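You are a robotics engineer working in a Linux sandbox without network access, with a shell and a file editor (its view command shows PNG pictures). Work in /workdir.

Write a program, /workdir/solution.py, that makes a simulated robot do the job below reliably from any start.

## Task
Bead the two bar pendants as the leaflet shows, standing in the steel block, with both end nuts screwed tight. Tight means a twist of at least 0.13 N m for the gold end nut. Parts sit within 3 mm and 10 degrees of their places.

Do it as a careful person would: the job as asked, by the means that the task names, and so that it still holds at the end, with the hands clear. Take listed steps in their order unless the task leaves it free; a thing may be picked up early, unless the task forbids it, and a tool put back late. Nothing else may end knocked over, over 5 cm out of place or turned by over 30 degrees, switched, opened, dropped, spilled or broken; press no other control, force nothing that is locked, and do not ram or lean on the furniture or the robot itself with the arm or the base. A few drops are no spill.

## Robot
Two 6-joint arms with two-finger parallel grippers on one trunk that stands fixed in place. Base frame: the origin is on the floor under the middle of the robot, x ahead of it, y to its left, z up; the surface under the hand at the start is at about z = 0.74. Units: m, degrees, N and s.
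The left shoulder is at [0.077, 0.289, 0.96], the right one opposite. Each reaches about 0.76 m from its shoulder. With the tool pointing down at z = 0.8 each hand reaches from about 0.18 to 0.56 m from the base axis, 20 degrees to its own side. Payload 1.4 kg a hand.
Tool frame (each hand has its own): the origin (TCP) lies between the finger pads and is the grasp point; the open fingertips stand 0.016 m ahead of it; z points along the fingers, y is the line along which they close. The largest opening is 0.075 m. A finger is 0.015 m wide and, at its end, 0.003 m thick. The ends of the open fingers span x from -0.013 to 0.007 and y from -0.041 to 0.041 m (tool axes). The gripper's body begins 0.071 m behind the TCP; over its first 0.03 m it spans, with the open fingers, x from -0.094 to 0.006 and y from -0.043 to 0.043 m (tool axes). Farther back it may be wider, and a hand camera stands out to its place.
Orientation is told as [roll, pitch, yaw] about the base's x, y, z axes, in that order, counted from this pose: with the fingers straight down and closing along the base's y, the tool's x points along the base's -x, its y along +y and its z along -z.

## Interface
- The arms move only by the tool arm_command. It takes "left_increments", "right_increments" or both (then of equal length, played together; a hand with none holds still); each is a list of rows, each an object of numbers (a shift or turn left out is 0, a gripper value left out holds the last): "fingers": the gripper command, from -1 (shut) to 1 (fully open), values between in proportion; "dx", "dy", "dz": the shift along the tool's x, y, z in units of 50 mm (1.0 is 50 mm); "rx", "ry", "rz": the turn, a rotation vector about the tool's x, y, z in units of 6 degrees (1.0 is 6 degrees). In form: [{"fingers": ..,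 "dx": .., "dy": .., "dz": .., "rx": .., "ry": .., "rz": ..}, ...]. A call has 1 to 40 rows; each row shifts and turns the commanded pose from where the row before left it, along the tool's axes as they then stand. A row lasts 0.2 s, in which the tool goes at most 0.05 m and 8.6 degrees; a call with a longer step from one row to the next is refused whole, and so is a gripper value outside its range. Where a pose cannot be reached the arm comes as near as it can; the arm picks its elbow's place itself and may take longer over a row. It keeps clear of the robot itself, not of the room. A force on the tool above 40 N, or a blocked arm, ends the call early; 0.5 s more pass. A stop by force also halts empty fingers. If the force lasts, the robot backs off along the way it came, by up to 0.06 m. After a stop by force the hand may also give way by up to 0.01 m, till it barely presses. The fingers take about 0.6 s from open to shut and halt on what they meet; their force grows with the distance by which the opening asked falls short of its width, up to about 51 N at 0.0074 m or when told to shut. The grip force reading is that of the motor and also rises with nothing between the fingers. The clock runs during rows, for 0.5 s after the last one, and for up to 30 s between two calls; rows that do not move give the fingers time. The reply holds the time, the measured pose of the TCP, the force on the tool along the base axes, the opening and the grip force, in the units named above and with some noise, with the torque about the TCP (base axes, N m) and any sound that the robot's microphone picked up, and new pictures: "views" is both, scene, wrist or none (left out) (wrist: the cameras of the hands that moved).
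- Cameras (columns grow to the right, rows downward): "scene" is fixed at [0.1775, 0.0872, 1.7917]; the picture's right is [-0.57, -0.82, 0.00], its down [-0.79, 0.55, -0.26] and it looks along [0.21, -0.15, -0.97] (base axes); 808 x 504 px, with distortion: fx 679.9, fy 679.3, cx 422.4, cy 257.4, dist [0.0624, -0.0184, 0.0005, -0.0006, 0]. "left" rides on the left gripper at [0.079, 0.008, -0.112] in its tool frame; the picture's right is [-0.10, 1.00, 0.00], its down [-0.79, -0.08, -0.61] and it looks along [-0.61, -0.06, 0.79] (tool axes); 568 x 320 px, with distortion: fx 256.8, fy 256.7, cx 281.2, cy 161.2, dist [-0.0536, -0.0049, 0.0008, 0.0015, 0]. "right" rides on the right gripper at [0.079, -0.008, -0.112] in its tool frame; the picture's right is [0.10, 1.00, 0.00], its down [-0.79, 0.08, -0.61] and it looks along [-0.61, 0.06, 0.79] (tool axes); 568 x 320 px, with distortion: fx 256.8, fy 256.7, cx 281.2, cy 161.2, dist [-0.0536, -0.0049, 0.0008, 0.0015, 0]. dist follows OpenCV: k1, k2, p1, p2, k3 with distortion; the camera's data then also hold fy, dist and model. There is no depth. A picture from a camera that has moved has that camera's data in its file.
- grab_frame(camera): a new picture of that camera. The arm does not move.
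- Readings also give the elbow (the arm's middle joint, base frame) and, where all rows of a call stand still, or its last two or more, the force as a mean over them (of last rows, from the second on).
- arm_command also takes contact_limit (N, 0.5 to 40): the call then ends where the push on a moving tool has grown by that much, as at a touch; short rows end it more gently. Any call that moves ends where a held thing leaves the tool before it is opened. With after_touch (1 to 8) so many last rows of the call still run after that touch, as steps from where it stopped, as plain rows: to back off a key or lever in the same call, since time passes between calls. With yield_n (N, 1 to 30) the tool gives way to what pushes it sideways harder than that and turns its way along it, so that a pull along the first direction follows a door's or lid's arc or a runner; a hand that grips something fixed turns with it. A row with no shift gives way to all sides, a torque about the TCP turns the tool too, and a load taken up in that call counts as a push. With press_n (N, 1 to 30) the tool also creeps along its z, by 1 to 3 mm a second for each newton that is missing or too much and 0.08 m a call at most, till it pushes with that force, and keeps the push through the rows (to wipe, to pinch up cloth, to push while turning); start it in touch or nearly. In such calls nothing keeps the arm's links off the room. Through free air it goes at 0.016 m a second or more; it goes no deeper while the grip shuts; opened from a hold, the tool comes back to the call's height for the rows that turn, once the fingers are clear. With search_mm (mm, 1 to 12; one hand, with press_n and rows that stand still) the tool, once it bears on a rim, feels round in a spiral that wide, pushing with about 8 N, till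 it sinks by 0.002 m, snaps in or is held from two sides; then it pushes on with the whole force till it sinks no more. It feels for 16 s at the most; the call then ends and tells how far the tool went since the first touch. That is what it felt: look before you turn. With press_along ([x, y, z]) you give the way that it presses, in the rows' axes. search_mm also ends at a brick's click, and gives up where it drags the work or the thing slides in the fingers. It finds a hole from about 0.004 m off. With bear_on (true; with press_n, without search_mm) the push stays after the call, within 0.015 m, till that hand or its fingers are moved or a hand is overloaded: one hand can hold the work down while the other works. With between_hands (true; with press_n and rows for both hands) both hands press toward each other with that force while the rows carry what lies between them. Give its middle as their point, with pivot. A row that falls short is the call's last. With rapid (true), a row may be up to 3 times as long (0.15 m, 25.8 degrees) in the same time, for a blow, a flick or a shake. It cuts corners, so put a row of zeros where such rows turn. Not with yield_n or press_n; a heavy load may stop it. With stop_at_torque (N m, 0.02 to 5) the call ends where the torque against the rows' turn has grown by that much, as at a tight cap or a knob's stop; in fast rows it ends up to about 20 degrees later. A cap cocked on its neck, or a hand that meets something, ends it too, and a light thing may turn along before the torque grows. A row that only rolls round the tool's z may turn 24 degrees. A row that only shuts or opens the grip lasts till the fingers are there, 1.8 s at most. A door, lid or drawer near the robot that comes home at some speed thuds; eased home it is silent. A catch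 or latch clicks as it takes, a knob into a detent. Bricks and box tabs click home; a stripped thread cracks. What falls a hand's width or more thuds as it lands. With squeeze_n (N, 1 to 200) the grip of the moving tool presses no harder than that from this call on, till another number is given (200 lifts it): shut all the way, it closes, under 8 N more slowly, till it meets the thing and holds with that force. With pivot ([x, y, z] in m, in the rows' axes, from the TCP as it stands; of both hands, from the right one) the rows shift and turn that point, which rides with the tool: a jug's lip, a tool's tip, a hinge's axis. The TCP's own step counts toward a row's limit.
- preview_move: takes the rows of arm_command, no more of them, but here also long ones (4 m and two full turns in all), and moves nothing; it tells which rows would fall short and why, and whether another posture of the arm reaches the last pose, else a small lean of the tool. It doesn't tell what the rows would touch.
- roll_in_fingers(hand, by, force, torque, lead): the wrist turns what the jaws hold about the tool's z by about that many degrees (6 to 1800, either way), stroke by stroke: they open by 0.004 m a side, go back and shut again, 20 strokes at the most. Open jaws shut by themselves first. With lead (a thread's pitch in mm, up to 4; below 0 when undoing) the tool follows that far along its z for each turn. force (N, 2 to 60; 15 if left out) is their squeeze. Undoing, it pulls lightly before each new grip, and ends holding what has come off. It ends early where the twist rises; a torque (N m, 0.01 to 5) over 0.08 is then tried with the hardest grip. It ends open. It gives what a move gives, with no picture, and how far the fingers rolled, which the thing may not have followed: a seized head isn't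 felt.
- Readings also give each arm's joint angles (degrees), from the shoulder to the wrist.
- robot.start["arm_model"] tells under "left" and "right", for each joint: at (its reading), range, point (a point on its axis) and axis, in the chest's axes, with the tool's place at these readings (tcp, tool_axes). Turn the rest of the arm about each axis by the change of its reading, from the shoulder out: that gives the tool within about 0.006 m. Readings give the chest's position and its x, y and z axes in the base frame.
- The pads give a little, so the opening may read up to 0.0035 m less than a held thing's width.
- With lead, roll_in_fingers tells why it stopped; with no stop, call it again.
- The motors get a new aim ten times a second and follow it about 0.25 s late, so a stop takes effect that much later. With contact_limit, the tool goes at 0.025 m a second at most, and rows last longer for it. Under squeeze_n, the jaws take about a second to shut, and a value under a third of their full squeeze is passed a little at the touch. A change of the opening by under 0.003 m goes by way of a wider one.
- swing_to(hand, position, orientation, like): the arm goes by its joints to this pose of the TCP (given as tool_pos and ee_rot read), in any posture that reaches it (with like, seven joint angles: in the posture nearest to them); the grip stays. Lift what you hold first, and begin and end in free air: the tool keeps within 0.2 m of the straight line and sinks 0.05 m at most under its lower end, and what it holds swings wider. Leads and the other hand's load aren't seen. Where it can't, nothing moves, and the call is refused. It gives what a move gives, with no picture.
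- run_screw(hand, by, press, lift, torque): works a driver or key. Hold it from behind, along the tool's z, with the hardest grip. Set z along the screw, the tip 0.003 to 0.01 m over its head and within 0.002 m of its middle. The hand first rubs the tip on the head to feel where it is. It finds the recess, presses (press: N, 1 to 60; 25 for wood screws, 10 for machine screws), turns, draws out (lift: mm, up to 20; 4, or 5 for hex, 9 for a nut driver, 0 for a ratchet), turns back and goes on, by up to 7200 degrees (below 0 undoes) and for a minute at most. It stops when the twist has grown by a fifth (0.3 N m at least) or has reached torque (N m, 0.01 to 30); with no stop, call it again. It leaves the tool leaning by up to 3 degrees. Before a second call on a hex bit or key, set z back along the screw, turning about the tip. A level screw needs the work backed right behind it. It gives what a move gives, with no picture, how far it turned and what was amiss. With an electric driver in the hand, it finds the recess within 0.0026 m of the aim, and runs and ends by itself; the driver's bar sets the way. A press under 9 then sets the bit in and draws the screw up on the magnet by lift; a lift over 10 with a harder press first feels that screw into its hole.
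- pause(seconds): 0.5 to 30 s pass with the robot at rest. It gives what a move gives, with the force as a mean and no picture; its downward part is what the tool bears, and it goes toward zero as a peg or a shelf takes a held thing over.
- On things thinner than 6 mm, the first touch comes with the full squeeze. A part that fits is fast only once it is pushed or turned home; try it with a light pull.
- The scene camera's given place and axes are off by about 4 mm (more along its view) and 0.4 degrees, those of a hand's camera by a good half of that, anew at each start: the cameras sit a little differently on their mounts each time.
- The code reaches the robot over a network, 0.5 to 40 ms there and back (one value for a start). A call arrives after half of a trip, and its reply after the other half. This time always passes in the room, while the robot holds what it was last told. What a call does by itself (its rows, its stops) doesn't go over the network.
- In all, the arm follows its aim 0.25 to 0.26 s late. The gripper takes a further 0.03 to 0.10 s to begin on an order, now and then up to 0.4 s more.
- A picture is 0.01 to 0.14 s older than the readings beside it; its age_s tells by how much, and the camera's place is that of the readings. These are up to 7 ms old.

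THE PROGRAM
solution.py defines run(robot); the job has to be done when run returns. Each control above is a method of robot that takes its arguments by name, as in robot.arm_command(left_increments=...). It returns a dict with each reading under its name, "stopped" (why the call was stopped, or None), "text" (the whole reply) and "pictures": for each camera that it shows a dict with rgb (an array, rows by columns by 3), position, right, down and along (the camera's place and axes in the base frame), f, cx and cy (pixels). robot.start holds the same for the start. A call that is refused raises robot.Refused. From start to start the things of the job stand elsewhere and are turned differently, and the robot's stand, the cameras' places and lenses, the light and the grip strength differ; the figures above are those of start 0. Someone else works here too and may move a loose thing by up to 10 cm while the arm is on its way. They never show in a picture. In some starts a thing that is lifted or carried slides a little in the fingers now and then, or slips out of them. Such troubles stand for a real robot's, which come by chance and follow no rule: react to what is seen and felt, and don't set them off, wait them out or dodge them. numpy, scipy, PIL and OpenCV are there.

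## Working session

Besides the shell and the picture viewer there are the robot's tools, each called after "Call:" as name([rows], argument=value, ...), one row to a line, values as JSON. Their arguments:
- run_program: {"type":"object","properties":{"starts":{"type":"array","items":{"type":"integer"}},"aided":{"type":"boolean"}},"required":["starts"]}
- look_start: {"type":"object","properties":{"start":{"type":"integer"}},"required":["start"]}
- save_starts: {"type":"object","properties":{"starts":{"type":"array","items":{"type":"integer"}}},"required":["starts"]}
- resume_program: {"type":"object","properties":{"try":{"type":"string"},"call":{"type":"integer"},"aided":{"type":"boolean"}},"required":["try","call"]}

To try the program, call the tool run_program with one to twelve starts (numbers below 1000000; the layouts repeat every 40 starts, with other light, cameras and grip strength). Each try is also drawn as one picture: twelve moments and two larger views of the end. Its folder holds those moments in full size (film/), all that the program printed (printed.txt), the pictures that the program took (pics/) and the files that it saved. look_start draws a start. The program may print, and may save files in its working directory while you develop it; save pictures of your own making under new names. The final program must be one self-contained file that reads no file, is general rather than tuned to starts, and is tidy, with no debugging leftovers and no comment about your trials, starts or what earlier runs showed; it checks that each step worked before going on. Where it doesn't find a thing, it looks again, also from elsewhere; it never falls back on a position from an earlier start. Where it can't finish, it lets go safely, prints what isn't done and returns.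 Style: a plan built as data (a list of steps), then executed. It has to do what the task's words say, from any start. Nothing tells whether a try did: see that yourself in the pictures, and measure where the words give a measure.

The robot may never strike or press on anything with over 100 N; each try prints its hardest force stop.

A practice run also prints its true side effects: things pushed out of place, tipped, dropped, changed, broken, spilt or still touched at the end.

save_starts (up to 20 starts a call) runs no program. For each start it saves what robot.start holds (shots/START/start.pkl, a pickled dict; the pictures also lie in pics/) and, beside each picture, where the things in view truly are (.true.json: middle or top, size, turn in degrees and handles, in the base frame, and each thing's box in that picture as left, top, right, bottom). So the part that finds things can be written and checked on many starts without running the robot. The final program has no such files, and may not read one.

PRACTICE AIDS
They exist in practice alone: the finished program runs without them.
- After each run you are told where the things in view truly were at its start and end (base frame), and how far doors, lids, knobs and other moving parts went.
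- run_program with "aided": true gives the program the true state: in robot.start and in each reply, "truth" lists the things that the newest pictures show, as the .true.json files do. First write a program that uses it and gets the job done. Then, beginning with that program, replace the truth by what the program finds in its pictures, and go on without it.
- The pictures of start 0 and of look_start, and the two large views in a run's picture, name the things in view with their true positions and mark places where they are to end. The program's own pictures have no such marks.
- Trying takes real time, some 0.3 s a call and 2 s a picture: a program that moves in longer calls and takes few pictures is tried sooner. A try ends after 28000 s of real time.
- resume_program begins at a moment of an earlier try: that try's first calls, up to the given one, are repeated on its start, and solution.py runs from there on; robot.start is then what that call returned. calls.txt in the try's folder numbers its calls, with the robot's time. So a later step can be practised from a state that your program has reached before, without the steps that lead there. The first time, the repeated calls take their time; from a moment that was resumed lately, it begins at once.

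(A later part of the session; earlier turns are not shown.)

```bash
cd /workdir; cat src/40_arm.py
```

```text
# ---------------------------------------------------------------- where the hands truly are

class Calibration:
    """Kalman estimate of both arms' errors and of the block's place, refined by every picture."""

    OFFSET, SAG, PLAY, LOCAL = slice(0, 6), slice(6, 10), slice(10, 16), slice(16, 22)
    TOOL, ROOT, SIZE = slice(22, 28), slice(28, 34), 34
    USUAL = np.radians(np.r_[np.zeros(6), 0.05, 0.05, 0.4, 1.0, -0.11, [-0.03] * 5, np.zeros(16), -0.9, 0])
    SPREAD = np.r_[np.radians([0.3, 0.3, 0.3, 2.5, 1.5, 2, 0.03, 0.08, 0.2, 0.5] + [0.03] * 6),
                   np.radians([0.06, 0.06, 0.06, 0.1, 0.1, 0.1]),
                   [0.0007] * 3, np.radians([0.3] * 3), [0.004] * 3, np.radians([0.2, 0.3, 0.6])]

    def __init__(self):
        self.index = {hand: np.arange(self.SIZE) + i * self.SIZE for i, hand in enumerate(HANDS)}
        self.start_over(np.zeros(3))

    def start_over(self, board):
        """Know nothing but the board's place."""
        self.board = board
        self.x = np.r_[self.USUAL, self.USUAL, Fixtures(board).block.place]
        self.P = np.diag(np.r_[self.SPREAD, self.SPREAD, 0.002, 0.002, 0.015] ** 2)
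        for shift, turn in ((0.015 * np.eye(3)[0], 0), (0.015 * np.eye(3)[1], 0), (0, 0.017)):
            common = np.zeros(len(self.x))
            for hand, index in self.index.items():
                common[index[self.ROOT]] = np.r_[shift + turn * np.cross(UP, BASE[hand] - board), turn * UP]
            self.P += np.outer(common, common)
        self.seen_at = {}

    def fixtures(self):
        return Fixtures(self.board, self.x[-3:])

    def displacement(self, hand, place):
        """How far the errors of an arm's root shift its hand near a place."""
        root = self.x[self.index[hand]][self.ROOT]
        return flat(root[:3] + np.cross(root[3:], flat(place - BASE[hand])))

    def block_touched(self):
        """The block is loose, so that work on it may shift it."""
        self.P[-3:, -3:] += np.diag([0.0004, 0.0004, 0.004]) ** 2

    def bend(self, hand, q, play, e):
        return (e[self.OFFSET] + e[self.LOCAL] + e[self.PLAY] * play
                + np.r_[0, e[self.SAG] * gravity_load(hand, q), 0])

    def true_pose(self, hand, q, play, e=None):
        e = self.x[self.index[hand]] if e is None else e
        p, R = forward(hand, q + self.bend(hand, q, play, e))
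        tool, root = e[self.TOOL], e[self.ROOT]
        tip = rot(root[3:])
        return BASE[hand] + root[:3] + tip @ (p + R @ tool[:3] - BASE[hand]), tip @ R @ rot(tool[3:])

    def joints_for(self, hand, pose, play=0.0):
        """The joint readings at which the tool truly has this pose."""
        e = self.x[self.index[hand]]
        tool, root = e[self.TOOL], e[self.ROOT]
        tip = rot(root[3:]).T
        R = tip @ pose[1] @ rot(tool[3:]).T
        q = inverse(hand, (BASE[hand] + tip @ (pose[0] - root[:3] - BASE[hand]) - R @ tool[:3], R))
        return q - self.bend(hand, q - self.bend(hand, q, play, e), play, e)

    def forget(self, hand, q):
        """The local part of the error fades as the arm leaves the place of its last picture."""
        moved = norm(q - self.seen_at.get(hand, q))
        self.seen_at[hand] = q
        keep = 0.97 * np.exp(-moved / 0.3)
        i = self.index[hand][self.LOCAL]
        self.x[i] *= keep
        self.P[i] *= keep
        self.P[:, i] *= keep
        self.P[i, i] += (1 - keep ** 2) * self.SPREAD[self.LOCAL] ** 2

    def camera_pose(self, arm, e=None):
        p, R = self.true_pose(arm.hand, arm.q, arm.play, e)
        return p + R @ arm.mount[0], R @ arm.mount[1]

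    def touched(self, arm, point, z):
        """Learn from a point of the tool being at a known height."""
        def height(e):
            p, R = self.true_pose(arm.hand, arm.q, arm.play, e)
            return p[2] + R[2] @ point

        self.forget(arm.hand, arm.q)
        index, slopes = self.index[arm.hand], np.zeros(len(self.x))
        now = height(self.x[index])
        slopes[index] = [(height(self.x[index] + step) - now) / 1e-5 for step in 1e-5 * np.eye(self.SIZE)]
        gain = self.P @ slopes / (slopes @ self.P @ slopes + 0.0004 ** 2)
        self.x += gain * (z - now)
        self.P -= np.outer(gain, slopes @ self.P)

    def locate(self, arm, view, empty_slots):
        """Pose a hand's picture by the fixtures in it, and learn from it. Tells what share fitted."""
        index = self.index[arm.hand]
        self.forget(arm.hand, arm.q)
        view.p, view.R = self.camera_pose(arm)
        slopes = np.zeros((9, len(self.x)))
        slopes[6:, -3:] = np.eye(3)
        for i, step in zip(index, 1e-5 * np.eye(self.SIZE)):
            p, R = self.camera_pose(arm, self.x[index] + step)
            spin = R @ view.R.T
            slopes[:6, i] = np.r_[p - view.p, spin[2, 1], spin[0, 2], spin[1, 0]] / 1e-5
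        prior = slopes @ self.P @ slopes.T
        fixtures = self.fixtures()
        doubt = np.sqrt(np.trace(prior[3:6, 3:6])) * view.f[0]
        result = None
        if doubt < 6:
            result = fit_fixtures(view, fixtures, prior, (5, 3, 2, 2), empty_slots)
        if result is None or result[2].sum() < 0.6 * len(result[2]):
            turn = rough_turn(view, fixtures, 32 if doubt > 6 else 12)
            loose = prior + np.diag([0.003] * 3 + [0.02] * 3 + [0] * 3) ** 2
            result = fit_fixtures(view, fixtures, loose, (8, 6, 4, 3, 2, 2), empty_slots,
                                  np.r_[0, 0, 0, turn, 0, 0, 0])
        d, information, fits = result
        view.fits = fits  # dev
        if fits.sum() < max(25, (0.55 if doubt < 6 else 0.72) * len(fits)):
            return 0.0
        gain = self.P @ slopes.T @ np.linalg.solve(np.eye(9) + information @ prior, information)
        if doubt < 6:
            self.x += self.P @ slopes.T @ np.linalg.solve(prior, d)
        else:
            self.x += gain @ d
        self.P -= gain @ slopes @ self.P
        self.P = (self.P + self.P.T) / 2
        view.p, view.R = self.camera_pose(arm)
        return fits.mean()


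# ---------------------------------------------------------------- moving an arm

TRAVEL_Z = 0.9
STILL = [{"dx": 0.0}]
TRUNK = Box([0, 0, 0], np.array([0.156, 0.6]), TABLE_Z, 0.848)
TRUNK_CORNER = np.array([0.164, 0.855])
BULKY_POINTS = np.array([[0.086, y, -0.117, 0.017] for y in (-0.008, 0.008)]
                        + [[x, s * y, z, 0.004] for s in (-1, 1) for x, y, z in (
                            (0.007, 0.035, 0.016), (0.007, 0.057, -0.055), (-0.092, 0.057, -0.055),
                            (0.007, 0.045, -0.1), (-0.092, 0.045, -0.1))])


def finger_command(opening):
    return float(np.clip(2 * opening / MAX_OPENING - 1, -1, 1))


class Arm:
    """One arm, moved to true poses, with the friction of its joints fed forward."""

    FRICTION = np.radians([0.22, 0.75, 0.55, 0.43, 0.4, 0.33])
    STIFFNESS = np.array([80.0, 80, 80, 10, 10, 10])
    PLAY_WIDTH = np.radians(0.1)
    STRETCHED = np.radians(-36)
    HELD_UP = np.radians(3.2)       # the shoulder's lag, for each metre of reach, that friction cannot explain
    SHOULDER, WRIST = np.array([0, 1, 0, 0, 0, 0]), np.array([0, 0, 0, 1, 1, 0])

    def __init__(self, robot, hand, calibration):
        self.robot, self.hand, self.calibration = robot, hand, calibration
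        self.mount = nominal_mount(hand)
        self.mount_doubt = np.diag([0.002, 0.0015, 0.0025] + [0.004] * 3) ** 2
        self.q, self.play = None, np.zeros(6)
        self.read(robot.start)
        self.aim, self.anchored = None, False
        self.trunk_margin, self.met_trunk = 0.0, False
        self.travel_z = TRAVEL_Z

    def read(self, reply):
        """Take over the readings; joint angles and tool pose together give finer joint angles."""
        hand = self.hand
        coarse = np.delete(reply[hand + "_joint angles"], 2)
        coarse = np.radians(coarse - JOINT_ZEROS) * JOINT_SIGNS[hand]
        turn = Rotation.from_euler("xyz", reply[hand + "_ee_rot"], degrees=True).as_matrix()
        p, R = forward(hand, coarse)
        weight = np.array([10.0] * 3 + [1.0] * 3)
        miss = np.r_[reply[hand + "_tool_pos"] - p, rot_vector(turn @ DOWN @ R.T)] * weight
        slopes = jacobian(hand, coarse) * weight[:, None]
        q = coarse + np.linalg.solve(slopes.T @ slopes + np.eye(6), slopes.T @ miss)
        if self.q is not None:
            self.play = np.clip(self.play + (q - self.q) / self.PLAY_WIDTH, -1, 1)
        self.q, self.reply = q, reply
        self.opening = reply[hand + "_opening"]

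    @property
    def pose(self):
        return self.calibration.true_pose(self.hand, self.q, self.play)

    @property
    def lag(self):
        """How far each joint is behind its aim."""
        return inverse(self.hand, self.aim) - self.q

    def place(self, point):
        """Where a point of the tool is."""
        p, R = self.pose
        return p + R @ point

    def reaches(self, pose, margin=5.0):
        """Whether a pose is so many degrees inside the joints' limits, and clear of the trunk."""
        q = self.calibration.joints_for(self.hand, pose)
        points = chain(self.hand, q)[0]
        if (min((q - JOINT_LOW).min(), (JOINT_HIGH - q).min()) < np.radians(margin)
                or norm(points[4] - pose[0]) > 0.06 or norm(flat(points[3] - BASE[self.hand])) < 0.2):
            return False
        return self.trunk_gap(pose) > 0.001 * margin

    def trunk_gap(self, pose):
        """How far the hand is from where the robot takes its trunk to be."""
        p, R = forward(self.hand, self.calibration.joints_for(self.hand, pose))
        beyond = (p + BULKY_POINTS[:, :3] @ R.T)[:, ::2] - TRUNK_CORNER
        return (box_distance(beyond) - BULKY_POINTS[:, 3]).min() - self.trunk_margin

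    def stretch(self, pose):
        """How near to straight the elbow is at a pose, from 0 when well bent to 1 at its limit."""
        elbow = self.calibration.joints_for(self.hand, pose)[2]
        return max(0, (elbow - self.STRETCHED) / (JOINT_LOW[2] - self.STRETCHED))

    def wrist_bulk(self, pose):
        """The middles of balls that take up the room of the wrist and its motor."""
        axes = chain(self.hand, self.calibration.joints_for(self.hand, pose))[1]
        return pose[0] - pose[1] @ WRIST_TO_TCP + np.outer([0, 0.04, 0.075], axes[:, 0])

    def blindness(self, pose):
        """How likely the trunk is to hide the fingertips from the camera, from 0 to 1."""
        p = pose[0] - self.calibration.displacement(self.hand, pose[0])
        eye = p + pose[1] @ self.mount[0]
        return np.mean([TRUNK.hides(p - 0.014 * UP, eye, margin) for margin in (0.006, 0.002, -0.002, -0.006, -0.01)])

    def eased(self, pose):
        """A pose near this one, at its height, that is well in reach."""
        base = BASE[self.hand]
        easy = (flat(base) + 0.36 * unit(flat(pose[0] - base)) + UP * pose[0][2],
                attitude(self.bearing(pose[0]), 15))
        trials = (between(pose, easy, t) for t in np.arange(0, 1, 0.04))
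        return next((trial for trial in trials if self.reaches(trial)), easy)

    def way_up(self, pose):
        """Poses from a low pose up to the height of travel."""
        p, R = pose
        heights = [z for z in p[2] + np.array([0.012, 0.035, 0.07, 0.11]) if z < self.travel_z - 0.01]
        way = [(flat(p) + UP * z, R) for z in heights + [max(self.travel_z, p[2])]]
        return [self.eased(step) if step[0][2] > p[2] + 0.02 else step for step in way]

    def bearing(self, point):
        way = point - BASE[self.hand]
        return np.degrees(np.arctan2(way[1], way[0]))

    def anchor(self):
        """Give the motors an aim that is known: the pose that they are at."""
        self.aim = forward(self.hand, self.q)
        angles = Rotation.from_matrix(self.aim[1] @ DOWN).as_euler("xyz", degrees=True)
        try:
            self.read(self.robot.swing_to(hand=self.hand, position=self.aim[0].tolist(),
                                          orientation=angles.tolist()))
            self.anchored = True
        except self.robot.Refused:
            self.anchored = False

    def row_to(self, q):
        """Rows that take the motors' aim to these joint angles; the robot rounds them as here."""
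        goal = forward(self.hand, q)
        start = self.aim
        n = int(max(norm(goal[0] - start[0]) / 0.048, norm(rot_vector(goal[1] @ start[1].T)) / 0.145)) + 1
        rows = []
        for i in range(n):
            p, R = between(start, goal, (i + 1) / n)
            shift = ((p - self.aim[0]) @ self.aim[1]).round(4)
            turn = np.degrees(rot_vector(self.aim[1].T @ R)).round(2)
            rows.append(dict(zip(("dx", "dy", "dz", "rx", "ry", "rz"), np.r_[shift / 0.05, turn / 6].tolist())))
            self.aim = self.aim[0] + self.aim[1] @ shift, self.aim[1] @ rot(np.radians(turn))
        return rows

    def send(self, rows, look=False, **options):
        """Play rows; tells whether all of them ran."""
        if look:
            rows = rows + STILL
        for first in range(0, len(rows), 40):
            views = "wrist" if look and first + 40 >= len(rows) else "none"
            reply = self.robot.arm_command(**{self.hand + "_increments": rows[first:first + 40]},
                                           views=views, **options)
            self.read(reply)
            if reply["stopped"] or "as far as the arm can" in reply["text"]:
                log("short", [line for line in reply["text"].split("\n") if "as far as" in line])
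                self.met_trunk = "robot's body" in reply["text"]
                self.anchor()
                return False
        return True

    def move(self, rows, look=False):
        """Play rows, and wait for an elbow that is stretched or far behind, as it is slow to come to rest."""
        stretched = min(self.q[2], inverse(self.hand, self.aim)[2]) < self.STRETCHED
        done = self.send(rows + 2 * stretched * STILL, look and not stretched)
        if not stretched and abs(self.lag[2]) < 1.7 * self.FRICTION[2]:
            return done
        for _ in range(8):
            before = self.q
            self.send(STILL)
            if abs(self.q - before).max() < np.radians(0.1):
                break
        return self.send([], look) and done

    def give(self, q, force):
        """How far the joints must be aimed past these angles for the tool to push with a force."""
        return jacobian(self.hand, q)[:3].T @ force / self.STIFFNESS

    def follow(self, poses, step=0.03, turn=6.0, opening=None, push=0 * UP, look=False):
        """Move the tool along straight lines through true poses, pushing with a force."""
        hand, model = self.hand, self.calibration
        path, last = [], self.pose
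        for pose in poses:
            angle = np.degrees(norm(rot_vector(pose[1] @ last[1].T)))
            n = int(max(norm(pose[0] - last[0]) / step, angle / turn)) + 1
            path += [between(last, pose, (i + 1) / n) for i in range(n)]
            last = pose
        slack = model.x[model.index[hand]][model.PLAY]
        link, rows, travel = self.q + slack * self.play, [], np.zeros(6)
        for pose in path:
            goal = model.joints_for(hand, pose)
            change, link = goal - link, goal
            travel = np.where(change * travel > 0, travel + change, change)
            give = self.give(goal, push)
            way = np.clip((travel + give) / np.radians(0.04), -1, 1)
            if not rows:
                rows += self.row_to(self.q + give + 0.7 * self.FRICTION * way)
            rows += self.row_to(goal + give + (self.FRICTION - slack) * way)
        if opening is not None:
            rows[0]["fingers"] = finger_command(opening)
        return self.move(rows, look)

    def go(self, *poses, **options):
        """Move through free air."""
        if not self.follow(poses, **options):
            self.trunk_margin += 0.004 * self.met_trunk
            raise Trouble(f"the {self.hand} arm was stopped on its way")
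        if not self.anchored:
            self.anchor()

    def travel(self, goal, **options):
        """Go up, across and down to a pose."""
        up, down = self.way_up(self.pose), self.way_up(goal)[::-1]
        ends = []
        for p, R in (up[-1], down[0]):
            yaw, lean = yaw_and_lean(R)
            ends.append(np.r_[p, (yaw - self.bearing(p) + 180) % 360 - 180, lean])
        change = abs(ends[1] - ends[0])
        count = int(max(norm(change[:3]) / 0.038, norm(change[3:]) / 7)) + 1
        across = [self.eased((v[:3], attitude(self.bearing(v[:3]) + v[3], v[4])))
                  for v in np.linspace(*ends, count + 1)[1:-1]]
        self.go(*up, *across, *down, goal, step=0.042, turn=8.3, **options)

    def change_for(self, point, place):
        """Turns of the shoulder and the wrist alone that take a point of the tool to a place."""
        used, change = np.flatnonzero(self.SHOULDER + self.WRIST), np.zeros(6)
        for _ in range(3):
            p, R = self.calibration.true_pose(self.hand, self.q + change, self.play)
            slopes = jacobian(self.hand, self.q + change)
            slopes = slopes[:3] + np.cross(slopes[3:].T, R @ point).T
            change[used] += np.linalg.solve(slopes[:, used], place - p - R @ point)
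        return change

    def turn_joints(self, change, steps=2, look=False):
        """Turn some joints; the others stay, held by their friction alone."""
        way = np.sign(change)
        lag = self.lag * way
        lag = way * np.where(lag > 0.4 * self.FRICTION, np.minimum(lag, 2.5 * self.FRICTION), 0.8 * self.FRICTION)
        rows = [self.row_to(self.q + lag + change * (i + 1) / steps) for i in range(steps)]
        return self.move(sum(rows, []), look)

    def relax(self, look=False):
        """Stop pushing."""
        self.turn_joints(np.zeros(6), 1, look)

    def line_up(self, point, place, within=0.0005):
        """Turn the wrist till the shoulder alone would take a point of the tool to a place."""
        for _ in range(5):
            change = self.change_for(point, place) * self.WRIST
            miss = abs(change) * norm(jacobian(self.hand, self.q)[:3].T)
            log("    line up", miss[3:5] * np.sign(change[3:5]) * 1e3, np.degrees(self.lag))
            if norm(miss) < within:
                break
            self.turn_joints(change * (miss > 0.4 * within))

    def lower(self, point, z):
        """Take a point of the tool down by the shoulder alone, to a height or till it is held up.

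        Tells the height reached. Far out, friction alone can stop the shoulder, so it is tried again.
        """
        for attempt in range(4):
            place = self.place(point)
            lever = np.cross(jacobian(self.hand, self.q)[3:, 1], place - chain(self.hand, self.q)[0][0])[2]
            self.turn_joints(self.SHOULDER * (z - place[2]) / lever, int(abs(z - place[2]) / 0.003) + 1)
            reached = self.place(point)[2]
            log("    lower", np.array([place[2] - z, reached - z]) * 1e3, np.degrees([self.lag[1], self.HELD_UP * abs(lever)]))
            if (reached < z + 0.002 or self.lag[1] > self.HELD_UP * abs(lever)
                    or (attempt and reached > place[2] - 0.0008)):
                break
        return reached

    def come_down(self, point, place, beyond, within=0.0005):
        """From just above, take a point of the tool through a place; tells how far below it got."""
        self.line_up(point, place, 0.002)
        self.lower(point, place[2] + 0.004)
        self.line_up(point, place, within)
        z = self.lower(point, place[2] - beyond)
        log("    down", (self.place(point) - place) * 1e3, np.degrees(self.lag))
        return place[2] - z

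    def push_about(self, point, place, forces):
        """With the shoulder bearing down toward a place, push with one force after another."""
        goal, rows = self.q + self.change_for(point, place), []
        for force in forces:
            give = self.give(goal, force) * [1, 0, 0, 1, 1, 1]
            rows += self.row_to(goal + give + self.SHOULDER * (self.give(goal, force * UP) + self.FRICTION))
        self.move(rows)

    def fingers(self, opening, look=False, **options):
        self.send([{"fingers": finger_command(opening)}] + STILL, look, **options)

    def picture(self):
        """The newest picture, posed in the tool frame, with the hand marked."""
        pictures = self.reply.get("pictures") or {}
        if self.hand not in pictures:
            pictures = self.robot.grab_frame(camera=self.hand)["pictures"]
        view = View(pictures[self.hand]).at(*self.mount)
        view.hidden = cover(view, hand_hulls(self.opening), 4)
        return view

    def learn_mount(self):
        """Find where the camera sits from a picture of the open, empty fingers."""
        view = self.picture()
        first = np.trace(self.mount_doubt[:3, :3]) > 0.002 ** 2
        d, information, fits = fit_mount(view, self.opening, self.mount_doubt,
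                                            (10, 8, 6, 4, 3, 2, 2) if first else (3, 2, 2))
        if fits.mean() > 0.7:
            view = view.nudged(d)
            self.mount = view.p, view.R
            self.mount_doubt = np.linalg.inv(np.linalg.inv(self.mount_doubt) + information)
        return fits.mean() > 0.7
```

```bash
cd /workdir; cat src/58_bench.py src/37_survey.py
```

```text
# ---------------------------------------------------------------- keeping track of the work

SIGN = {"left": 1, "right": -1}
KIT = ["red", "green", "white", "white", "blue", "blue", "black", "yellow", "nut", "nut", "pink", "purple"]
# Place over the board, yaw, lean and opening of the left hand; the right hand mirrors them.
OVERVIEWS = [((-0.09, 0.12, 0.93), -25, 15, 0.04), ((-0.06, 0.02, 0.9), -10, 25, 0.02),
             ((0.01, 0.06, 0.91), -90, -15, 0.075), ((0.01, 0.19, 0.91), -90, -15, 0.02),
             ((0.01, 0.33, 0.91), -80, -15, 0.075)]
OVERVIEW_SHIFTS = [(0, 0, 0), (0.04, 0.04, 0), (-0.04, -0.03, 0), (0.02, -0.05, 0)]
LEAST_SLIDE = 0.0008


class Bench:
    """Both arms, and what their cameras have told about the things on the table."""

    def __init__(self, robot):
        self.robot = robot
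        self.calibration = Calibration()
        self.arms = {hand: Arm(robot, hand, self.calibration) for hand in HANDS}
        self.lost = True
        self.arm = None
        self.hold, self.up_at_grip = None, None
        self.parts = []
        self.strung = {side: [] for side in HANDS}
        self.grey = dict.fromkeys(HANDS, np.full(3, 4.8))
        self.overview_shifts = cycle(OVERVIEW_SHIFTS)

    @property
    def fixtures(self):
        return self.calibration.fixtures()

    def choices(self, side, part):
        others = [other for other in self.parts if other is not part]
        return Choices(self.arms, self.fixtures, others, self.strung, side)

    def park(self):
        """Move the working arm out of the way, to its side of the board."""
        if self.arm:
            side, base = SIGN[self.arm.hand], BASE[self.arm.hand]
            bearing = side * np.interp(side * self.calibration.board[1], (-0.15, -0.03), (3, 36))
            place = base + rot_z(np.radians(bearing)) @ [0.205, 0, 0.01]
            self.arm.travel((place, attitude(bearing, 12)))
        self.arm = None

    def use(self, arm):
        if arm is not self.arm:
            self.park()
            arm.anchor()
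        self.arm = arm
        return arm

    def look(self):
        """The working hand's newest picture, posed by the fixtures that it shows."""
        arm = self.arm
        view = arm.picture()
        if self.hold:
            view.hidden |= cover(view, self.hold.part.moved(self.hold.point, self.hold.axis).pieces, 5)
        view.located = self.calibration.locate(arm, view, [side for side in HANDS if not self.strung[side]])
        grey = board_grey(view, self.fixtures)
        view.grey = self.grey[arm.hand] = self.grey[arm.hand] if grey is None else grey
        log("look", arm.hand[0], view.located > 0, f"{view.fits.sum()}/{len(view.fits)}")
        return view

    def hover(self, goal, **options):
        """Take the working hand to the pose that goal() gives, till a picture agrees; returns that picture."""
        arm = self.arm
        for _ in range(3):
            if norm(flat(arm.pose[0] - goal()[0])) < 0.02 and norm(arm.pose[1] - goal()[1]).max() < 0.25:
                arm.go(goal(), step=0.006, look=True, **options)
            else:
                arm.travel(goal(), look=True, **options)
            view = self.look()
            if norm(arm.pose[0] - goal()[0]) < 0.007:
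                break
            log("AGAIN", (arm.pose[0] - goal()[0]) * 1e3)
        return view

    def overview(self, arm, number, shift=(0, 0, 0)):
        """Take a hand to one of the places from which it sees much of the table."""
        place, yaw, lean, opening = OVERVIEWS[number]
        side = SIGN[arm.hand]
        pose = self.fixtures.board.point(np.add(place, shift) * [1, side, 1]), attitude(side * yaw, lean)
        self.use(arm).travel(arm.eased(pose), opening=opening, look=True)
        arm.learn_mount()

    def try_board(self, board, view):
        """Start the calibration afresh with the board near a place; tells what share of a picture fits."""
        for _ in range(3):
            self.calibration.start_over(board)
            share = self.calibration.locate(self.arm, view, ())
            board = board - self.calibration.displacement(self.arm.hand, board)
        return share

    def find_board(self, guesses):
        """Of the places where the board seems to be, take the one that best fits a hand's picture."""
        for number, arm in product((0, 1), self.arms.values()):
            self.calibration.start_over(guesses[0])
            self.overview(arm, number)
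            view = arm.picture()
            trials = guesses + board_guesses(view.at(*self.calibration.camera_pose(arm)), 2)
            shares = [self.try_board(board, view) for board in trials]
            log("board", np.array(trials).ravel(), np.array(shares))
            if max(shares) > 0:
                self.try_board(next(b for b, s in zip(trials, shares) if s > max(shares) - 0.1), view)
                log("board at", self.calibration.board * [1000, 1000, 57.3])
                return
        raise Trouble("the board was not found")

    def get_bearings(self):
        """Clear the way, find the board and survey the table, learning the arms' errors meanwhile."""
        guesses = board_guesses(View(self.robot.start["pictures"]["scene"]))
        self.calibration.start_over(guesses[0])
        for arm in self.arms.values():
            if arm.aim is None:
                arm.learn_mount()
                self.use(arm)
        self.find_board(guesses)
        self.lost = False
        self.survey()

    def survey(self):
        """Look over the table with both hands, and note where the loose parts are."""
        views, shift = [], next(self.overview_shifts)
        for arm in sorted(self.arms.values(), key=lambda arm: arm is not self.arm):
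            for number in range(len(OVERVIEWS)):
                self.overview(arm, number, shift)
                views.append(self.look())
            if sum(view.located > 0 for view in views[-len(OVERVIEWS):]) < 2:
                self.lost = True
                raise Trouble(f"the {arm.hand} hand's pictures do not fit the board")
        fixtures, used = self.fixtures, sum(self.strung.values(), [])
        pendants = [fixtures.slot(side) + rings([(7.5, 0), (7.5, 15 * len(names) - 6)])
                    for side, names in self.strung.items() if names]
        for view in views:
            view.hidden |= cover(view, pendants, 2)
        seen = sightings(views, fixtures)
        bars = find_bars(views, fixtures, 2 - used.count("bar"), seen)
        self.parts = bars + find_parts(seen, fixtures, list((Counter(KIT) - Counter(used)).elements()), bars)
        log("parts", *(f"{part.name}{np.round(part.centre[:2] * 1e3)}" for part in self.parts))

    def find(self, name):
        found = [part for part in self.parts if part.name == name]
        if not found:
            raise Trouble(f"no {name} part was found")
        return max(found, key=lambda part: part.centre[1])

    def sight(self, view, part, span, by_colour=True):
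        """Correct a part's place by a picture; tells its likeness."""
        turns = np.radians(np.arange(-3, 4) if part.fallen else [0])
        score, seen = best_of(search(view, part.moved(part.centre, rot_z(turn) @ part.axis), (span, span))
                              for turn in turns)
        log("sighted", part.name, (seen.centre - part.centre) * 1e3, round(score, 2), seen.centre * 1e3)
        if score < 0.26 or (by_colour and part.kind is not BAR and not has_colour(view, seen)):
            raise Trouble(f"the {part.name} part is not where it was seen")
        part.centre, part.axis = seen.centre, seen.axis
        return score

    def inspect(self, part, view):
        """Look at a part closely from three more sides, to tell how it rests or how its tab is turned."""
        floor, views = float(self.fixtures.ground(part.centre)), [view]
        space = self.choices(None, part).space
        arms = sorted(self.arms.values(), key=lambda arm: norm(part.centre - BASE[arm.hand]))
        leans = (35, 25, 15) if part.kind is BAR else (-15, -5, 5, 15, 25, 35, 45)
        for turns in ((-50, -30, -15), (50, 30, 15), (0,)):
            for height, arm, turn, lean in product((0.045, 0.085), arms, turns, leans):
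                R = attitude(arm.bearing(part.centre) + turn, lean)
                pose = pose_for(0.01 * UP, part.centre + height * UP, R)
                if space.risk(arm, pose, 0, 0.05, floor) < 3:
                    self.use(arm).travel(pose, opening=0.05, look=True)
                    views.append(self.look())
                    break
        self.sight(views[-1], part, 0.009)
        fits = tab_fits(views, part) if part.kind is BAR else resting_fits(views, part, floor)
        _, best = best_of(fits)
        log("inspected", part.name, len(views), round(fits[0][0], 2), round(max(fit[0] for fit in fits[1:]), 2), round(best.tilt), best.axis, best.turn % 180)
        part.centre, part.axis, part.turn, part.inspected = best.centre, best.axis, best.turn, True

    def seems_upright(self, view, part, score):
        """Whether one picture is enough to tell that a bead or a nut stands on its flat end."""
        if part.kind is BAR or part.tilt > 15:
            return False
        if part.kind is BEAD and score > 0.78:
            return True
        upright, *lying = (fit[0] for fit in resting_fits([view], part, float(self.fixtures.ground(part.centre))))
        log("resting", round(upright, 2), round(max(lying), 2))
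        return upright > max(lying) + 0.08

    def as_expected(self, part):
        """Check a part from just above it; where it may rest in another way, find out how."""
        view, place = self.look(), part.centre
        score = self.sight(view, part, 0.009 if part.tilt < 15 else 0.014)
        if not (part.inspected or part.fallen or self.seems_upright(view, part, score)):
            self.inspect(part, view)
            return False
        return norm(part.centre - place) < 0.004

    def holds(self, part):
        """Whether the fingers are as far apart as they should be on a part."""
        return max(part.width - 0.0042, 0.0006) < self.arm.opening < part.width + 0.004

    def check_hold(self, part):
        if not self.holds(part):
            raise Trouble(f"the fingers do not hold the {part.name} part")

    def measure_hold(self, view):
        """Find the held part in a picture: it is off along the surface that it stood on, or has slid down."""
        arm, part, point, axis = self.hold
        self.check_hold(part)
        if part.fallen:
            return
        view = view.at(*arm.mount)
        view.hidden = cover(view, hand_hulls(arm.opening), 1)
        up, across = arm.pose[1][2], np.array([0, 1, 0])
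        (score, seen), (sunk_score, sunk) = (
            search(view, part.moved(point, axis), (span, 0.0015), np.array([way, across]))
            for way, span in ((np.cross(self.up_at_grip, across), 0.006), (up, 0.009)))
        if (point - sunk.centre) @ up > LEAST_SLIDE and sunk_score > score - 0.04:
            log("SLID", (point - sunk.centre) @ up * 1e3, round(sunk_score, 2))
            seen = sunk
        log("hold", seen.centre * 1e3, (seen.centre - point) * 1e3, round(score, 2))
        self.hold = self.hold._replace(point=seen.centre)

    def met_early(self, distance):
        """The held part touched so much too soon: it is farther from the camera than it seemed."""
        ray = unit(self.hold.point - self.arm.mount[0])
        self.hold = self.hold._replace(point=self.hold.point - ray * distance / (self.arm.pose[1][2] @ ray))
        log("early", distance * 1e3)

    def rod_tip(self, view, side):
        """Where the tip of a seated bar is, or None if it does not show."""
        tip = Part("tip", self.fixtures.slot(side) + BAR_HEIGHT * UP)
        score, seen = search(view, tip, (0.002, 0.002))
        log("rod", (seen.centre - tip.centre) * 1e3, round(score, 2))
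        return seen.centre if score > 0.35 else None

    def beside_rod(self, view):
        """Whether a picture shows a bar's tip off the axis of a bead that is held well below it."""
        arm, _, point, axis = self.hold
        middle = arm.place(point)
        below = BLOCK_Z + BAR_HEIGHT - middle[2]
        tip = Part("tip", middle + below * arm.pose[1] @ axis)
        view.hidden = cover(view.at(*arm.mount), hand_hulls(arm.opening), 1)
        (score, seen), (on_axis, _) = (search(view, tip, spans) for spans in ((0.008, 0.005), (0.001, 0.001)))
        log("through", (seen.centre - tip.centre) * 1e3, round(score, 2), round(on_axis, 2))
        return below > 0.018 and norm(seen.centre - tip.centre) > 0.0035 and score > max(0.35, on_axis + 0.12)

    def height_on_bar(self, name, side):
        """The height of a bead's or a nut's middle once it is put on."""
        if name == "nut":
            return BLOCK_Z + BAR_HEIGHT + 0.003
        return BLOCK_Z + 2 * BAR.half + (2 * len(self.strung[side]) - 1) * BEAD.half

    def shows_on_bar(self, view, name, side):
        """Whether a picture shows the part that was put on last in its place."""
        if name == "bar":
            return self.rod_tip(view, side) is not None
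        part = Part(name, flat(self.fixtures.slot(side)) + self.height_on_bar(name, side) * UP)
        score, _ = search(view, part, (0.003, 0.003))
        log("on bar", name, (_.centre - part.centre) * 1e3, round(score, 2))
        return score > 0.42

    def confirm(self, name, side):
        """Make sure that a part is on, if need be from other sides, and note it."""
        arm, over = self.arm, self.fixtures.slot(side) + (BAR_HEIGHT + 0.03) * UP
        for turn in (None, 0, 25, -25):
            if turn is not None:
                with suppress(Trouble):
                    arm.travel(arm.eased((over, attitude(arm.bearing(over) + turn, 18))), opening=0.04, look=True)
            if self.shows_on_bar(self.look(), name, side):
                self.strung[side].append(name)
                return
        raise Trouble(f"the {name} part is not in its place")
# ---------------------------------------------------------------- finding the loose parts

# Against the grey board: logs of red over green, of blue over green, and of brightness.
COLOURS = {"red": (0.44, -0.05, -0.24), "green": (-0.16, -0.2, -0.32), "blue": (-0.03, 0.29, -0.23),
           "yellow": (0.13, -0.51, -0.09), "white": (0.01, -0.03, 0.3), "black": (0.09, -0.07, -0.45),
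           "pink": (0.38, 0.12, 0.03), "purple": (0.16, 0.27, -0.11), "nut": (0.11, -0.25, 0.07)}
SHADOW = np.array([0.12, -0.06, -0.9])
SURVEY_HALF = np.array([0.27, 0.48])
NEAREST_X = 0.15


def worth(view, fixtures, places):
    """How much a picture tells about places: near ones count more, hidden and far ones not at all."""
    seen = view.shows(places, 8)
    for box in (fixtures.block, fixtures.stand):
        seen &= ~box.hides(places, view.p)
    weight = np.minimum(0.2 / norm(places - view.p), 1.2) ** 3
    return weight * seen * (weight > 0.05)


def board_grey(view, fixtures):
    """The board's colour in a picture, or None if too little of it shows."""
    grid = product(np.linspace(-0.1, 0.1, 15), np.linspace(-0.3, 0.3, 41), [BOARD_Z])
    spots = fixtures.board.point(np.array(list(grid)))
    spots = spots[worth(view, fixtures, spots) > 0]
    return np.median(sample(view.logs, view.project(spots)), 0) if len(spots) > 20 else None


def colour_at(view, centre):
    ray = unit(centre - view.p)
    disc = np.vstack([circle(centre, ray, radius, count)
                      for radius, count in ((0.0015, 6), (0.003, 12), (0.0042, 16), (0.0053, 20))])
    red, green, blue = np.median(sample(view.logs, view.project(disc)), 0) - view.grey
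    return np.array([red - green, blue - green, (red + green + blue) / 3])


def colour_misfit(colour, name, shade=0.0):
    usual = np.array(COLOURS[name])
    miss = colour - usual - shade * (SHADOW - usual)
    return ((miss / ([0.04, 0.04, 0.15] + abs(usual) * [0.15, 0.15, 0])) ** 2).sum()


def has_colour(view, part):
    """Whether a part shows in its own colour, as far as the hand's shadow lets one tell."""
    colour = colour_at(view, part.centre)
    misfit = min(colour_misfit(colour, part.name, shade) for shade in np.linspace(0, 0.65, 14))
    log("colour", part.name, colour, round(misfit, 1))
    return misfit < 14


def round_support(view, centres, radius=0.0072):
    """How well a picture shows the outline of a ball at each of many places."""
    local = (centres - view.p) @ view.R
    across = unit(np.cross(local, [0, 1, 0]))
    middle = view.pixels(local)
    u, v = ((view.pixels(local + radius * way) - middle)[:, None] for way in (across, unit(np.cross(local, across))))
    a = np.linspace(0, 2 * np.pi, 20, endpoint=False)[:, None]
    lines = cv2.GaussianBlur(view.lines * ~view.hidden[..., None], (0, 0), 0.7)
    return line_support(lines, middle[:, None] + np.cos(a) * u + np.sin(a) * v,
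                        unit(np.cos(a) * v - np.sin(a) * u)).mean(1)


def round_places(views, fixtures, count=25):
    """The places where the pictures best agree on something round and of a bead's size."""
    x, y = np.meshgrid(*(np.arange(-half, half, 0.0015) for half in SURVEY_HALF), indexing="ij")
    grid = fixtures.board.point(np.dstack([x, y, 0 * x]))
    grid[..., 2] = fixtures.ground(grid) + 0.0065
    total, weights = np.zeros_like(x), np.zeros_like(x)
    for view in views:
        weight, support = worth(view, fixtures, grid), np.zeros_like(x)
        support[weight > 0] = round_support(view, grid[weight > 0])
        total += weight * cv2.dilate(support, np.ones((3, 3)))
        weights += weight
    score = total / (weights + 0.15) * (grid[..., 0] > NEAREST_X)
    peaks = (score >= cv2.dilate(score, np.ones((13, 13)))) & (score > 0.08)
    return grid[peaks][np.argsort(-score[peaks])[:count]]


def agreed_fit(views, fixtures, part, span):
    """The likeness of a part, and the part, shifted to where it best fits all pictures."""
    steps = np.arange(-span, span + 1e-4, 0.001)
    shifts, score, weights = np.array(list(product(steps, steps, [0]))), np.zeros((len(steps),) * 2), 0.03
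    for view in views:
        weight = worth(view, fixtures, part.centre)
        if weight:
            fits = likeness(view, part, shifts).reshape(score.shape)
            score += weight * (0.3 * fits + 0.7 * cv2.dilate(fits, np.ones((3, 3))))
            weights += weight
    return score.max() / weights, part.moved(part.centre + shifts[score.argmax()])


def sightings(views, fixtures):
    """The likeness, middle and colour of each thing that has the outline of a bead or a nut."""
    found = []
    for place in round_places(views, fixtures):
        floor = float(fixtures.ground(place))
        score, part = best_of(agreed_fit(views, fixtures, Part(name, place).resting(floor), 0.007)
                              for name in ("bead", "nut"))
        weights = [worth(view, fixtures, place) + 1e-9 for view in views]
        found.append((score, part.centre, np.average([colour_at(view, part.centre) for view in views], 0, weights)))
    apart = []
    for seen in sorted(found, key=lambda seen: -seen[0]):
        if all(norm(flat(seen[1] - other[1])) > 0.011 for other in apart):
            apart.append(seen)
    return apart


def loose_bar_fit(views, fixtures, place):
    """The likeness and the pose of a bar near a place: standing, lying level or propped up."""
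    def fit(place, tilt, azimuth, span=0.004):
        score, bar = agreed_fit(views, fixtures, Part("bar", place).resting(floor, tilt, azimuth), span)
        rod = bar.centre + np.outer(np.linspace(0.012, 0.055, 15), bar.axis)
        colours = np.array([sample(view.logs, view.project(rod)) - view.grey for view in views])
        weights = [worth(view, fixtures, rod) + 1e-9 for view in views]
        gold = np.average(colours[..., 1] - colours[..., 2], weights=weights)
        return score + 0.02 * (tilt % 90 == 0) + min(gold, 0.1), bar, azimuth

    floor = float(fixtures.ground(place))
    _, bar, level = best_of(fit(place, 90, azimuth) for azimuth in range(0, 360, 3))
    lying = [fit(bar.centre, tilt, level + turn) for tilt in range(48, 112, 3) for turn in range(-8, 9, 2)]
    return best_of(lying + [fit(place, 0, 0, 0.016)])[:2]


def find_bars(views, fixtures, count, seen):
    """The bars that the stand holds; one that is missing is sought wherever something golden was seen."""
    turn = np.degrees(fixtures.board.place[2])
    bars = [Part("bar", place + BAR.half * UP, UP, turn, inspected=True)
            for place in fixtures.board.point(STAND_ON_BOARD + BARS_IN_STAND)]
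    fits = sorted(((agreed_fit(views, fixtures, bar, 0.003)[0], bar) for bar in bars), key=lambda fit: -fit[0])
    log("bars", *(f"{score:.2f}" for score, bar in fits))
    bars = [bar for score, bar in fits[:count] if score > 0.21]
    if len(bars) < count:
        golden = [place for _, place, colour in seen if colour_misfit(colour, "nut") < 5]
        loose = [loose_bar_fit(views, fixtures, place) for place in golden]
        loose = [(score - 0.1, bar) for score, bar in loose
                 if all(norm(flat(bar.centre - other.centre)) > 0.012 for other in bars)]
        log("fallen", *(f"{score:.2f}@{bar.tilt:.0f}" for score, bar in loose))
        bars.append(best_of(fits[len(bars):] + loose)[1])
    return bars


def find_parts(seen, fixtures, names, bars):
    """Share the names of the beads and nuts that should lie about among the places that show one."""
    seen = [(score, place, colour) for score, place, colour in seen if fixtures.stand.outside(place) > 0.002
            and all(norm(flat(place - bar.centre)) > 0.011 for bar in bars)]
    gain = np.array([[10 * min(score, 0.7) - 2 - colour_misfit(colour, name) / 4 for name in names]
                     for score, _, colour in seen]).reshape(-1, len(names)).clip(0)
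    log("survey", *(f"{names[j]}:{seen[i][0]:.2f}/{gain[i, j]:.1f}" for i, j in zip(*linear_sum_assignment(-gain))))
    return [Part(names[j], seen[i][1]).resting(float(fixtures.ground(seen[i][1])))
            for i, j in zip(*linear_sum_assignment(-gain)) if gain[i, j] > 0]
```

```bash
cd /workdir; grep -E "=====|^.{0,12}grip|short|stopped|Not done|: the|: there" runs/035_start329/log.txt | tail -42 | cut -c1-260; cat runs/03[45]_start*/log.txt | grep -E "hold \[" | awk '{print $NF}' | sort -n | awk '{a[NR]=$1} END{print NR, a[1],a[2],a[3],a[4],a[5],a[10],a[20],a[int(NR/10)],a[int(NR/2)]}'
```

```text
0 0 ===== seat bar left 0
22 53 grip bar [ 421.32 -274.14  768.7 ] right [-0. 21.] [ 1.36  0.   14.54] True
43 91 ===== seat bar right 0
43 91 grip bar [ 421.32 -334.14  768.7 ] right [-0. 21.] [ 1.36  0.   14.54] True
65 126 ===== string red left 0
65 126 grip red [239.82 238.66 746.  ] right [90. 25.] [ 1.18  0.   13.22] True
66 131 short ['right hand out of reach, approached as far as the arm can: row 21 (row 21: the arm would meet the other arm; short by 0.009 m and 0.0 degrees)']
string red (left): the right arm was stopped on its way
69 133 ===== string red left 1
92 177 grip red [239.82 237.66 746.  ] right [90. 25.] [ 1.18  0.   13.22] True
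95 194 short ['right hand out of reach, approached as far as the arm can: row 28 (row 28: the arm would meet the other arm; short by 0.011 m and 0.0 degrees)']
string red (left): the right arm was stopped on its way
98 196 ===== string red left 2
121 240 grip red [239.82 238.66 746.  ] right [90. 25.] [ 1.18  0.   13.22] True
124 257 short ['right hand out of reach, approached as far as the arm can: row 28 (row 28: the arm would meet the other arm; short by 0.009 m and 0.0 degrees)']
string red (left): the right arm was stopped on its way
127 259 ===== string red left 3
156 319 grip red [239.74 238.5  746.  ] right [90. 25.] [ 1.18  0.   13.22] True
157 328 short ['right hand out of reach, approached as far as the arm can: row 21 (row 21: the arm would meet the other arm; short by 0.012 m and 0.0 degrees)']
string red (left): the right arm was stopped on its way
160 330 ===== string red left 4
183 374 grip red [239.74 238.5  746.  ] right [90. 25.] [ 1.18  0.   13.22] True
186 391 short ['right hand out of reach, approached as far as the arm can: row 28 (row 28: the arm would meet the other arm; short by 0.011 m and 0.0 degrees)']
string red (left): the right arm was stopped on its way
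189 393 ===== string red left 5
212 437 grip red [240.74 238.5  746.  ] right [90. 25.] [ 1.18  0.   13.22] True
215 452 short ['right hand out of reach, approached as far as the arm can: row 28 (row 28: the arm would meet the other arm; short by 0.011 m and 0.0 degrees)']
string red (left): the right arm was stopped on its way
Not done: string red (left)
Not done: string green (right)
Not done: string white (left)
Not done: string blue (right)
Not done: string black (left)
Not done: string yellow (right)
Not done: string white (left)
Not done: string blue (right)
Not done: cap nut (left)
Not done: tighten nut (left)
Not done: cap nut (right)
Not done: tighten nut (right)
616 0.21 0.22 0.23 0.26 0.27 0.31 0.38 0.44 0.59
```

```bash
cd /workdir; cat dev/plan.py; cat dev/build.py; cat dev/sum.py
```

```text
"""ideal-world run of the planner on layouts"""
exec(open('/workdir/dev/lib.py').read())
import time
LAY=pickle.load(open('/workdir/dev/layouts.pkl','rb'))
def tname(t):
    n=t['name']; return 'bar' if 'bar' in n else 'nut' if 'nut' in n else n.split()[0]
class RB:
    Refused=Exception
    start=pickle.load(open('/workdir/shots/0/start.pkl','rb'))
def world(i,az=None):
    L=LAY[i]; job=Job(RB); b=[t for t in L if 'board' in t['name']][0]
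    job.calibration.start_over(np.array([b['centre'][0],b['centre'][1],0.]))
    F=job.fixtures
    job.parts=[Part("bar", place + BAR.half * UP) for place in F.board.point(STAND_ON_BOARD + BARS_IN_STAND)]
    for t in L:
        if 'bead' in t['name'].split() or 'nut' in t['name']:
            c=np.array(t['centre']); tilt=t['tilt'] if 15<t['tilt']<165 else 0
            job.parts.append(Part(tname(t),c).resting(float(F.ground(c)),tilt,t['yaw'] if az is None else az))
    return job
def play(job,only=None):
    out=[]
    for skill,name,side in PLAN:
        if skill is Job.tighten:
            if only is None: a,p=job.stroke_for(side); out.append(f'T{a.hand[0]}{len(p)}/{yaw_and_lean(p[0][1])[1]:.0f}')
            continue
        try: part=job.find(name)
        except Trouble: out.append(name+'?'); job.strung[side].append(name); continue
        s=name[:2]+(str(round(part.tilt)) if part.tilt>15 else '')+':'
        if only and not only(part): job.parts.remove(part); job.strung[side].append(name); continue
        for k in range(7):
            ch=job.choices(side,part); g=ch.grip(part,job.arm)
            if g is None: s+='NOGRIP'; break
            job.arm=g.arm; h=hold_of(g.arm,part,g.R,g.point)
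            y,l=yaw_and_lean(g.R); s+=f'{g.arm.hand[0]}{l:.0f}'+('e' if abs(h.axis[1])>.7 else '')
            if ch.over_slot(h) is not None: break
            _,place,R=ch.put_down(h); job.parts.remove(part)
            part=part.moved(place,R@h.axis); s+=f'>{yaw_and_lean(R)[1]:.0f}'+(f'({part.tilt:.0f})' if part.tilt>1 else '')+','
            part=part.settled(BOARD_Z); job.parts.append(part)
        else: s+='LOOP'
        job.parts.remove(part); job.strung[side].append(name); out.append(s)
    return out
if __name__=='__main__':
    for i in [int(a) for a in sys.argv[1:]] or range(40):
        t=time.process_time(); o=play(world(i)); print(i,*[x for x in o if not x.endswith(('l21','r21')) or ',' in x],'%.0fs'%(time.process_time()-t))
"""build.py [final] | [experiment.py] [tape upto]"""
import sys,glob,re
def source(): return '\n\n'.join(open(f).read().rstrip('\n')+'\n' for f in sorted(glob.glob('/workdir/src/*.py')))
def stripped(s): return ''.join(l for l in s.splitlines(True) if not re.match(r'\s*log\(',l) and not l.rstrip().endswith('# dev'))
if __name__=='__main__':
    a=sys.argv[1:]; s=source()
    if a[:1]==['final']: s=stripped(s)
    else:
        if a and a[0].endswith('.py'): s+='\n\n'+open(a.pop(0)).read()
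        s+='\nMAIN = run\nRESUME = %r\n'%((a[0],int(a[1])) if a else (),)+open('/workdir/dev/tail.py').read()
    compile(s,'solution.py','exec'); open('/workdir/solution.py','w').write(s)
"""sum.py RUN: troubles of each start"""
import sys,glob,re
for d in sorted(glob.glob('/workdir/runs/'+sys.argv[1]+'*'),key=lambda d:int(d.split('start')[-1])):
    L=open(d+'/log.txt').read().split('\n'); n=0; out=[]; nd=0
    for l in L:
        m=re.match(r'(\d+) (\d+) ',l)
        if m:
            n=m.group(1); t=m.group(2)
            if ' short ' in l: out.append(f'{n}:SHORT')
        elif l.startswith('Not done'): nd+=1
        elif l and not l.startswith('Both'): out.append(f'{n}:'+l.replace(' part','').replace('the ','')[:int(sys.argv[2]) if len(sys.argv)>2 else 70])
    o=[]
    for x in out:
        if o and o[-1].split(':',1)[1].rstrip('*')==x.split(':',1)[1]: o[-1]+='*'
        else: o.append(x)
    print(d.split('start')[-1],f't={t}','DONE' if any(l.startswith('Both') for l in L) else f'LEFT {nd}',' | '.join(o))
```

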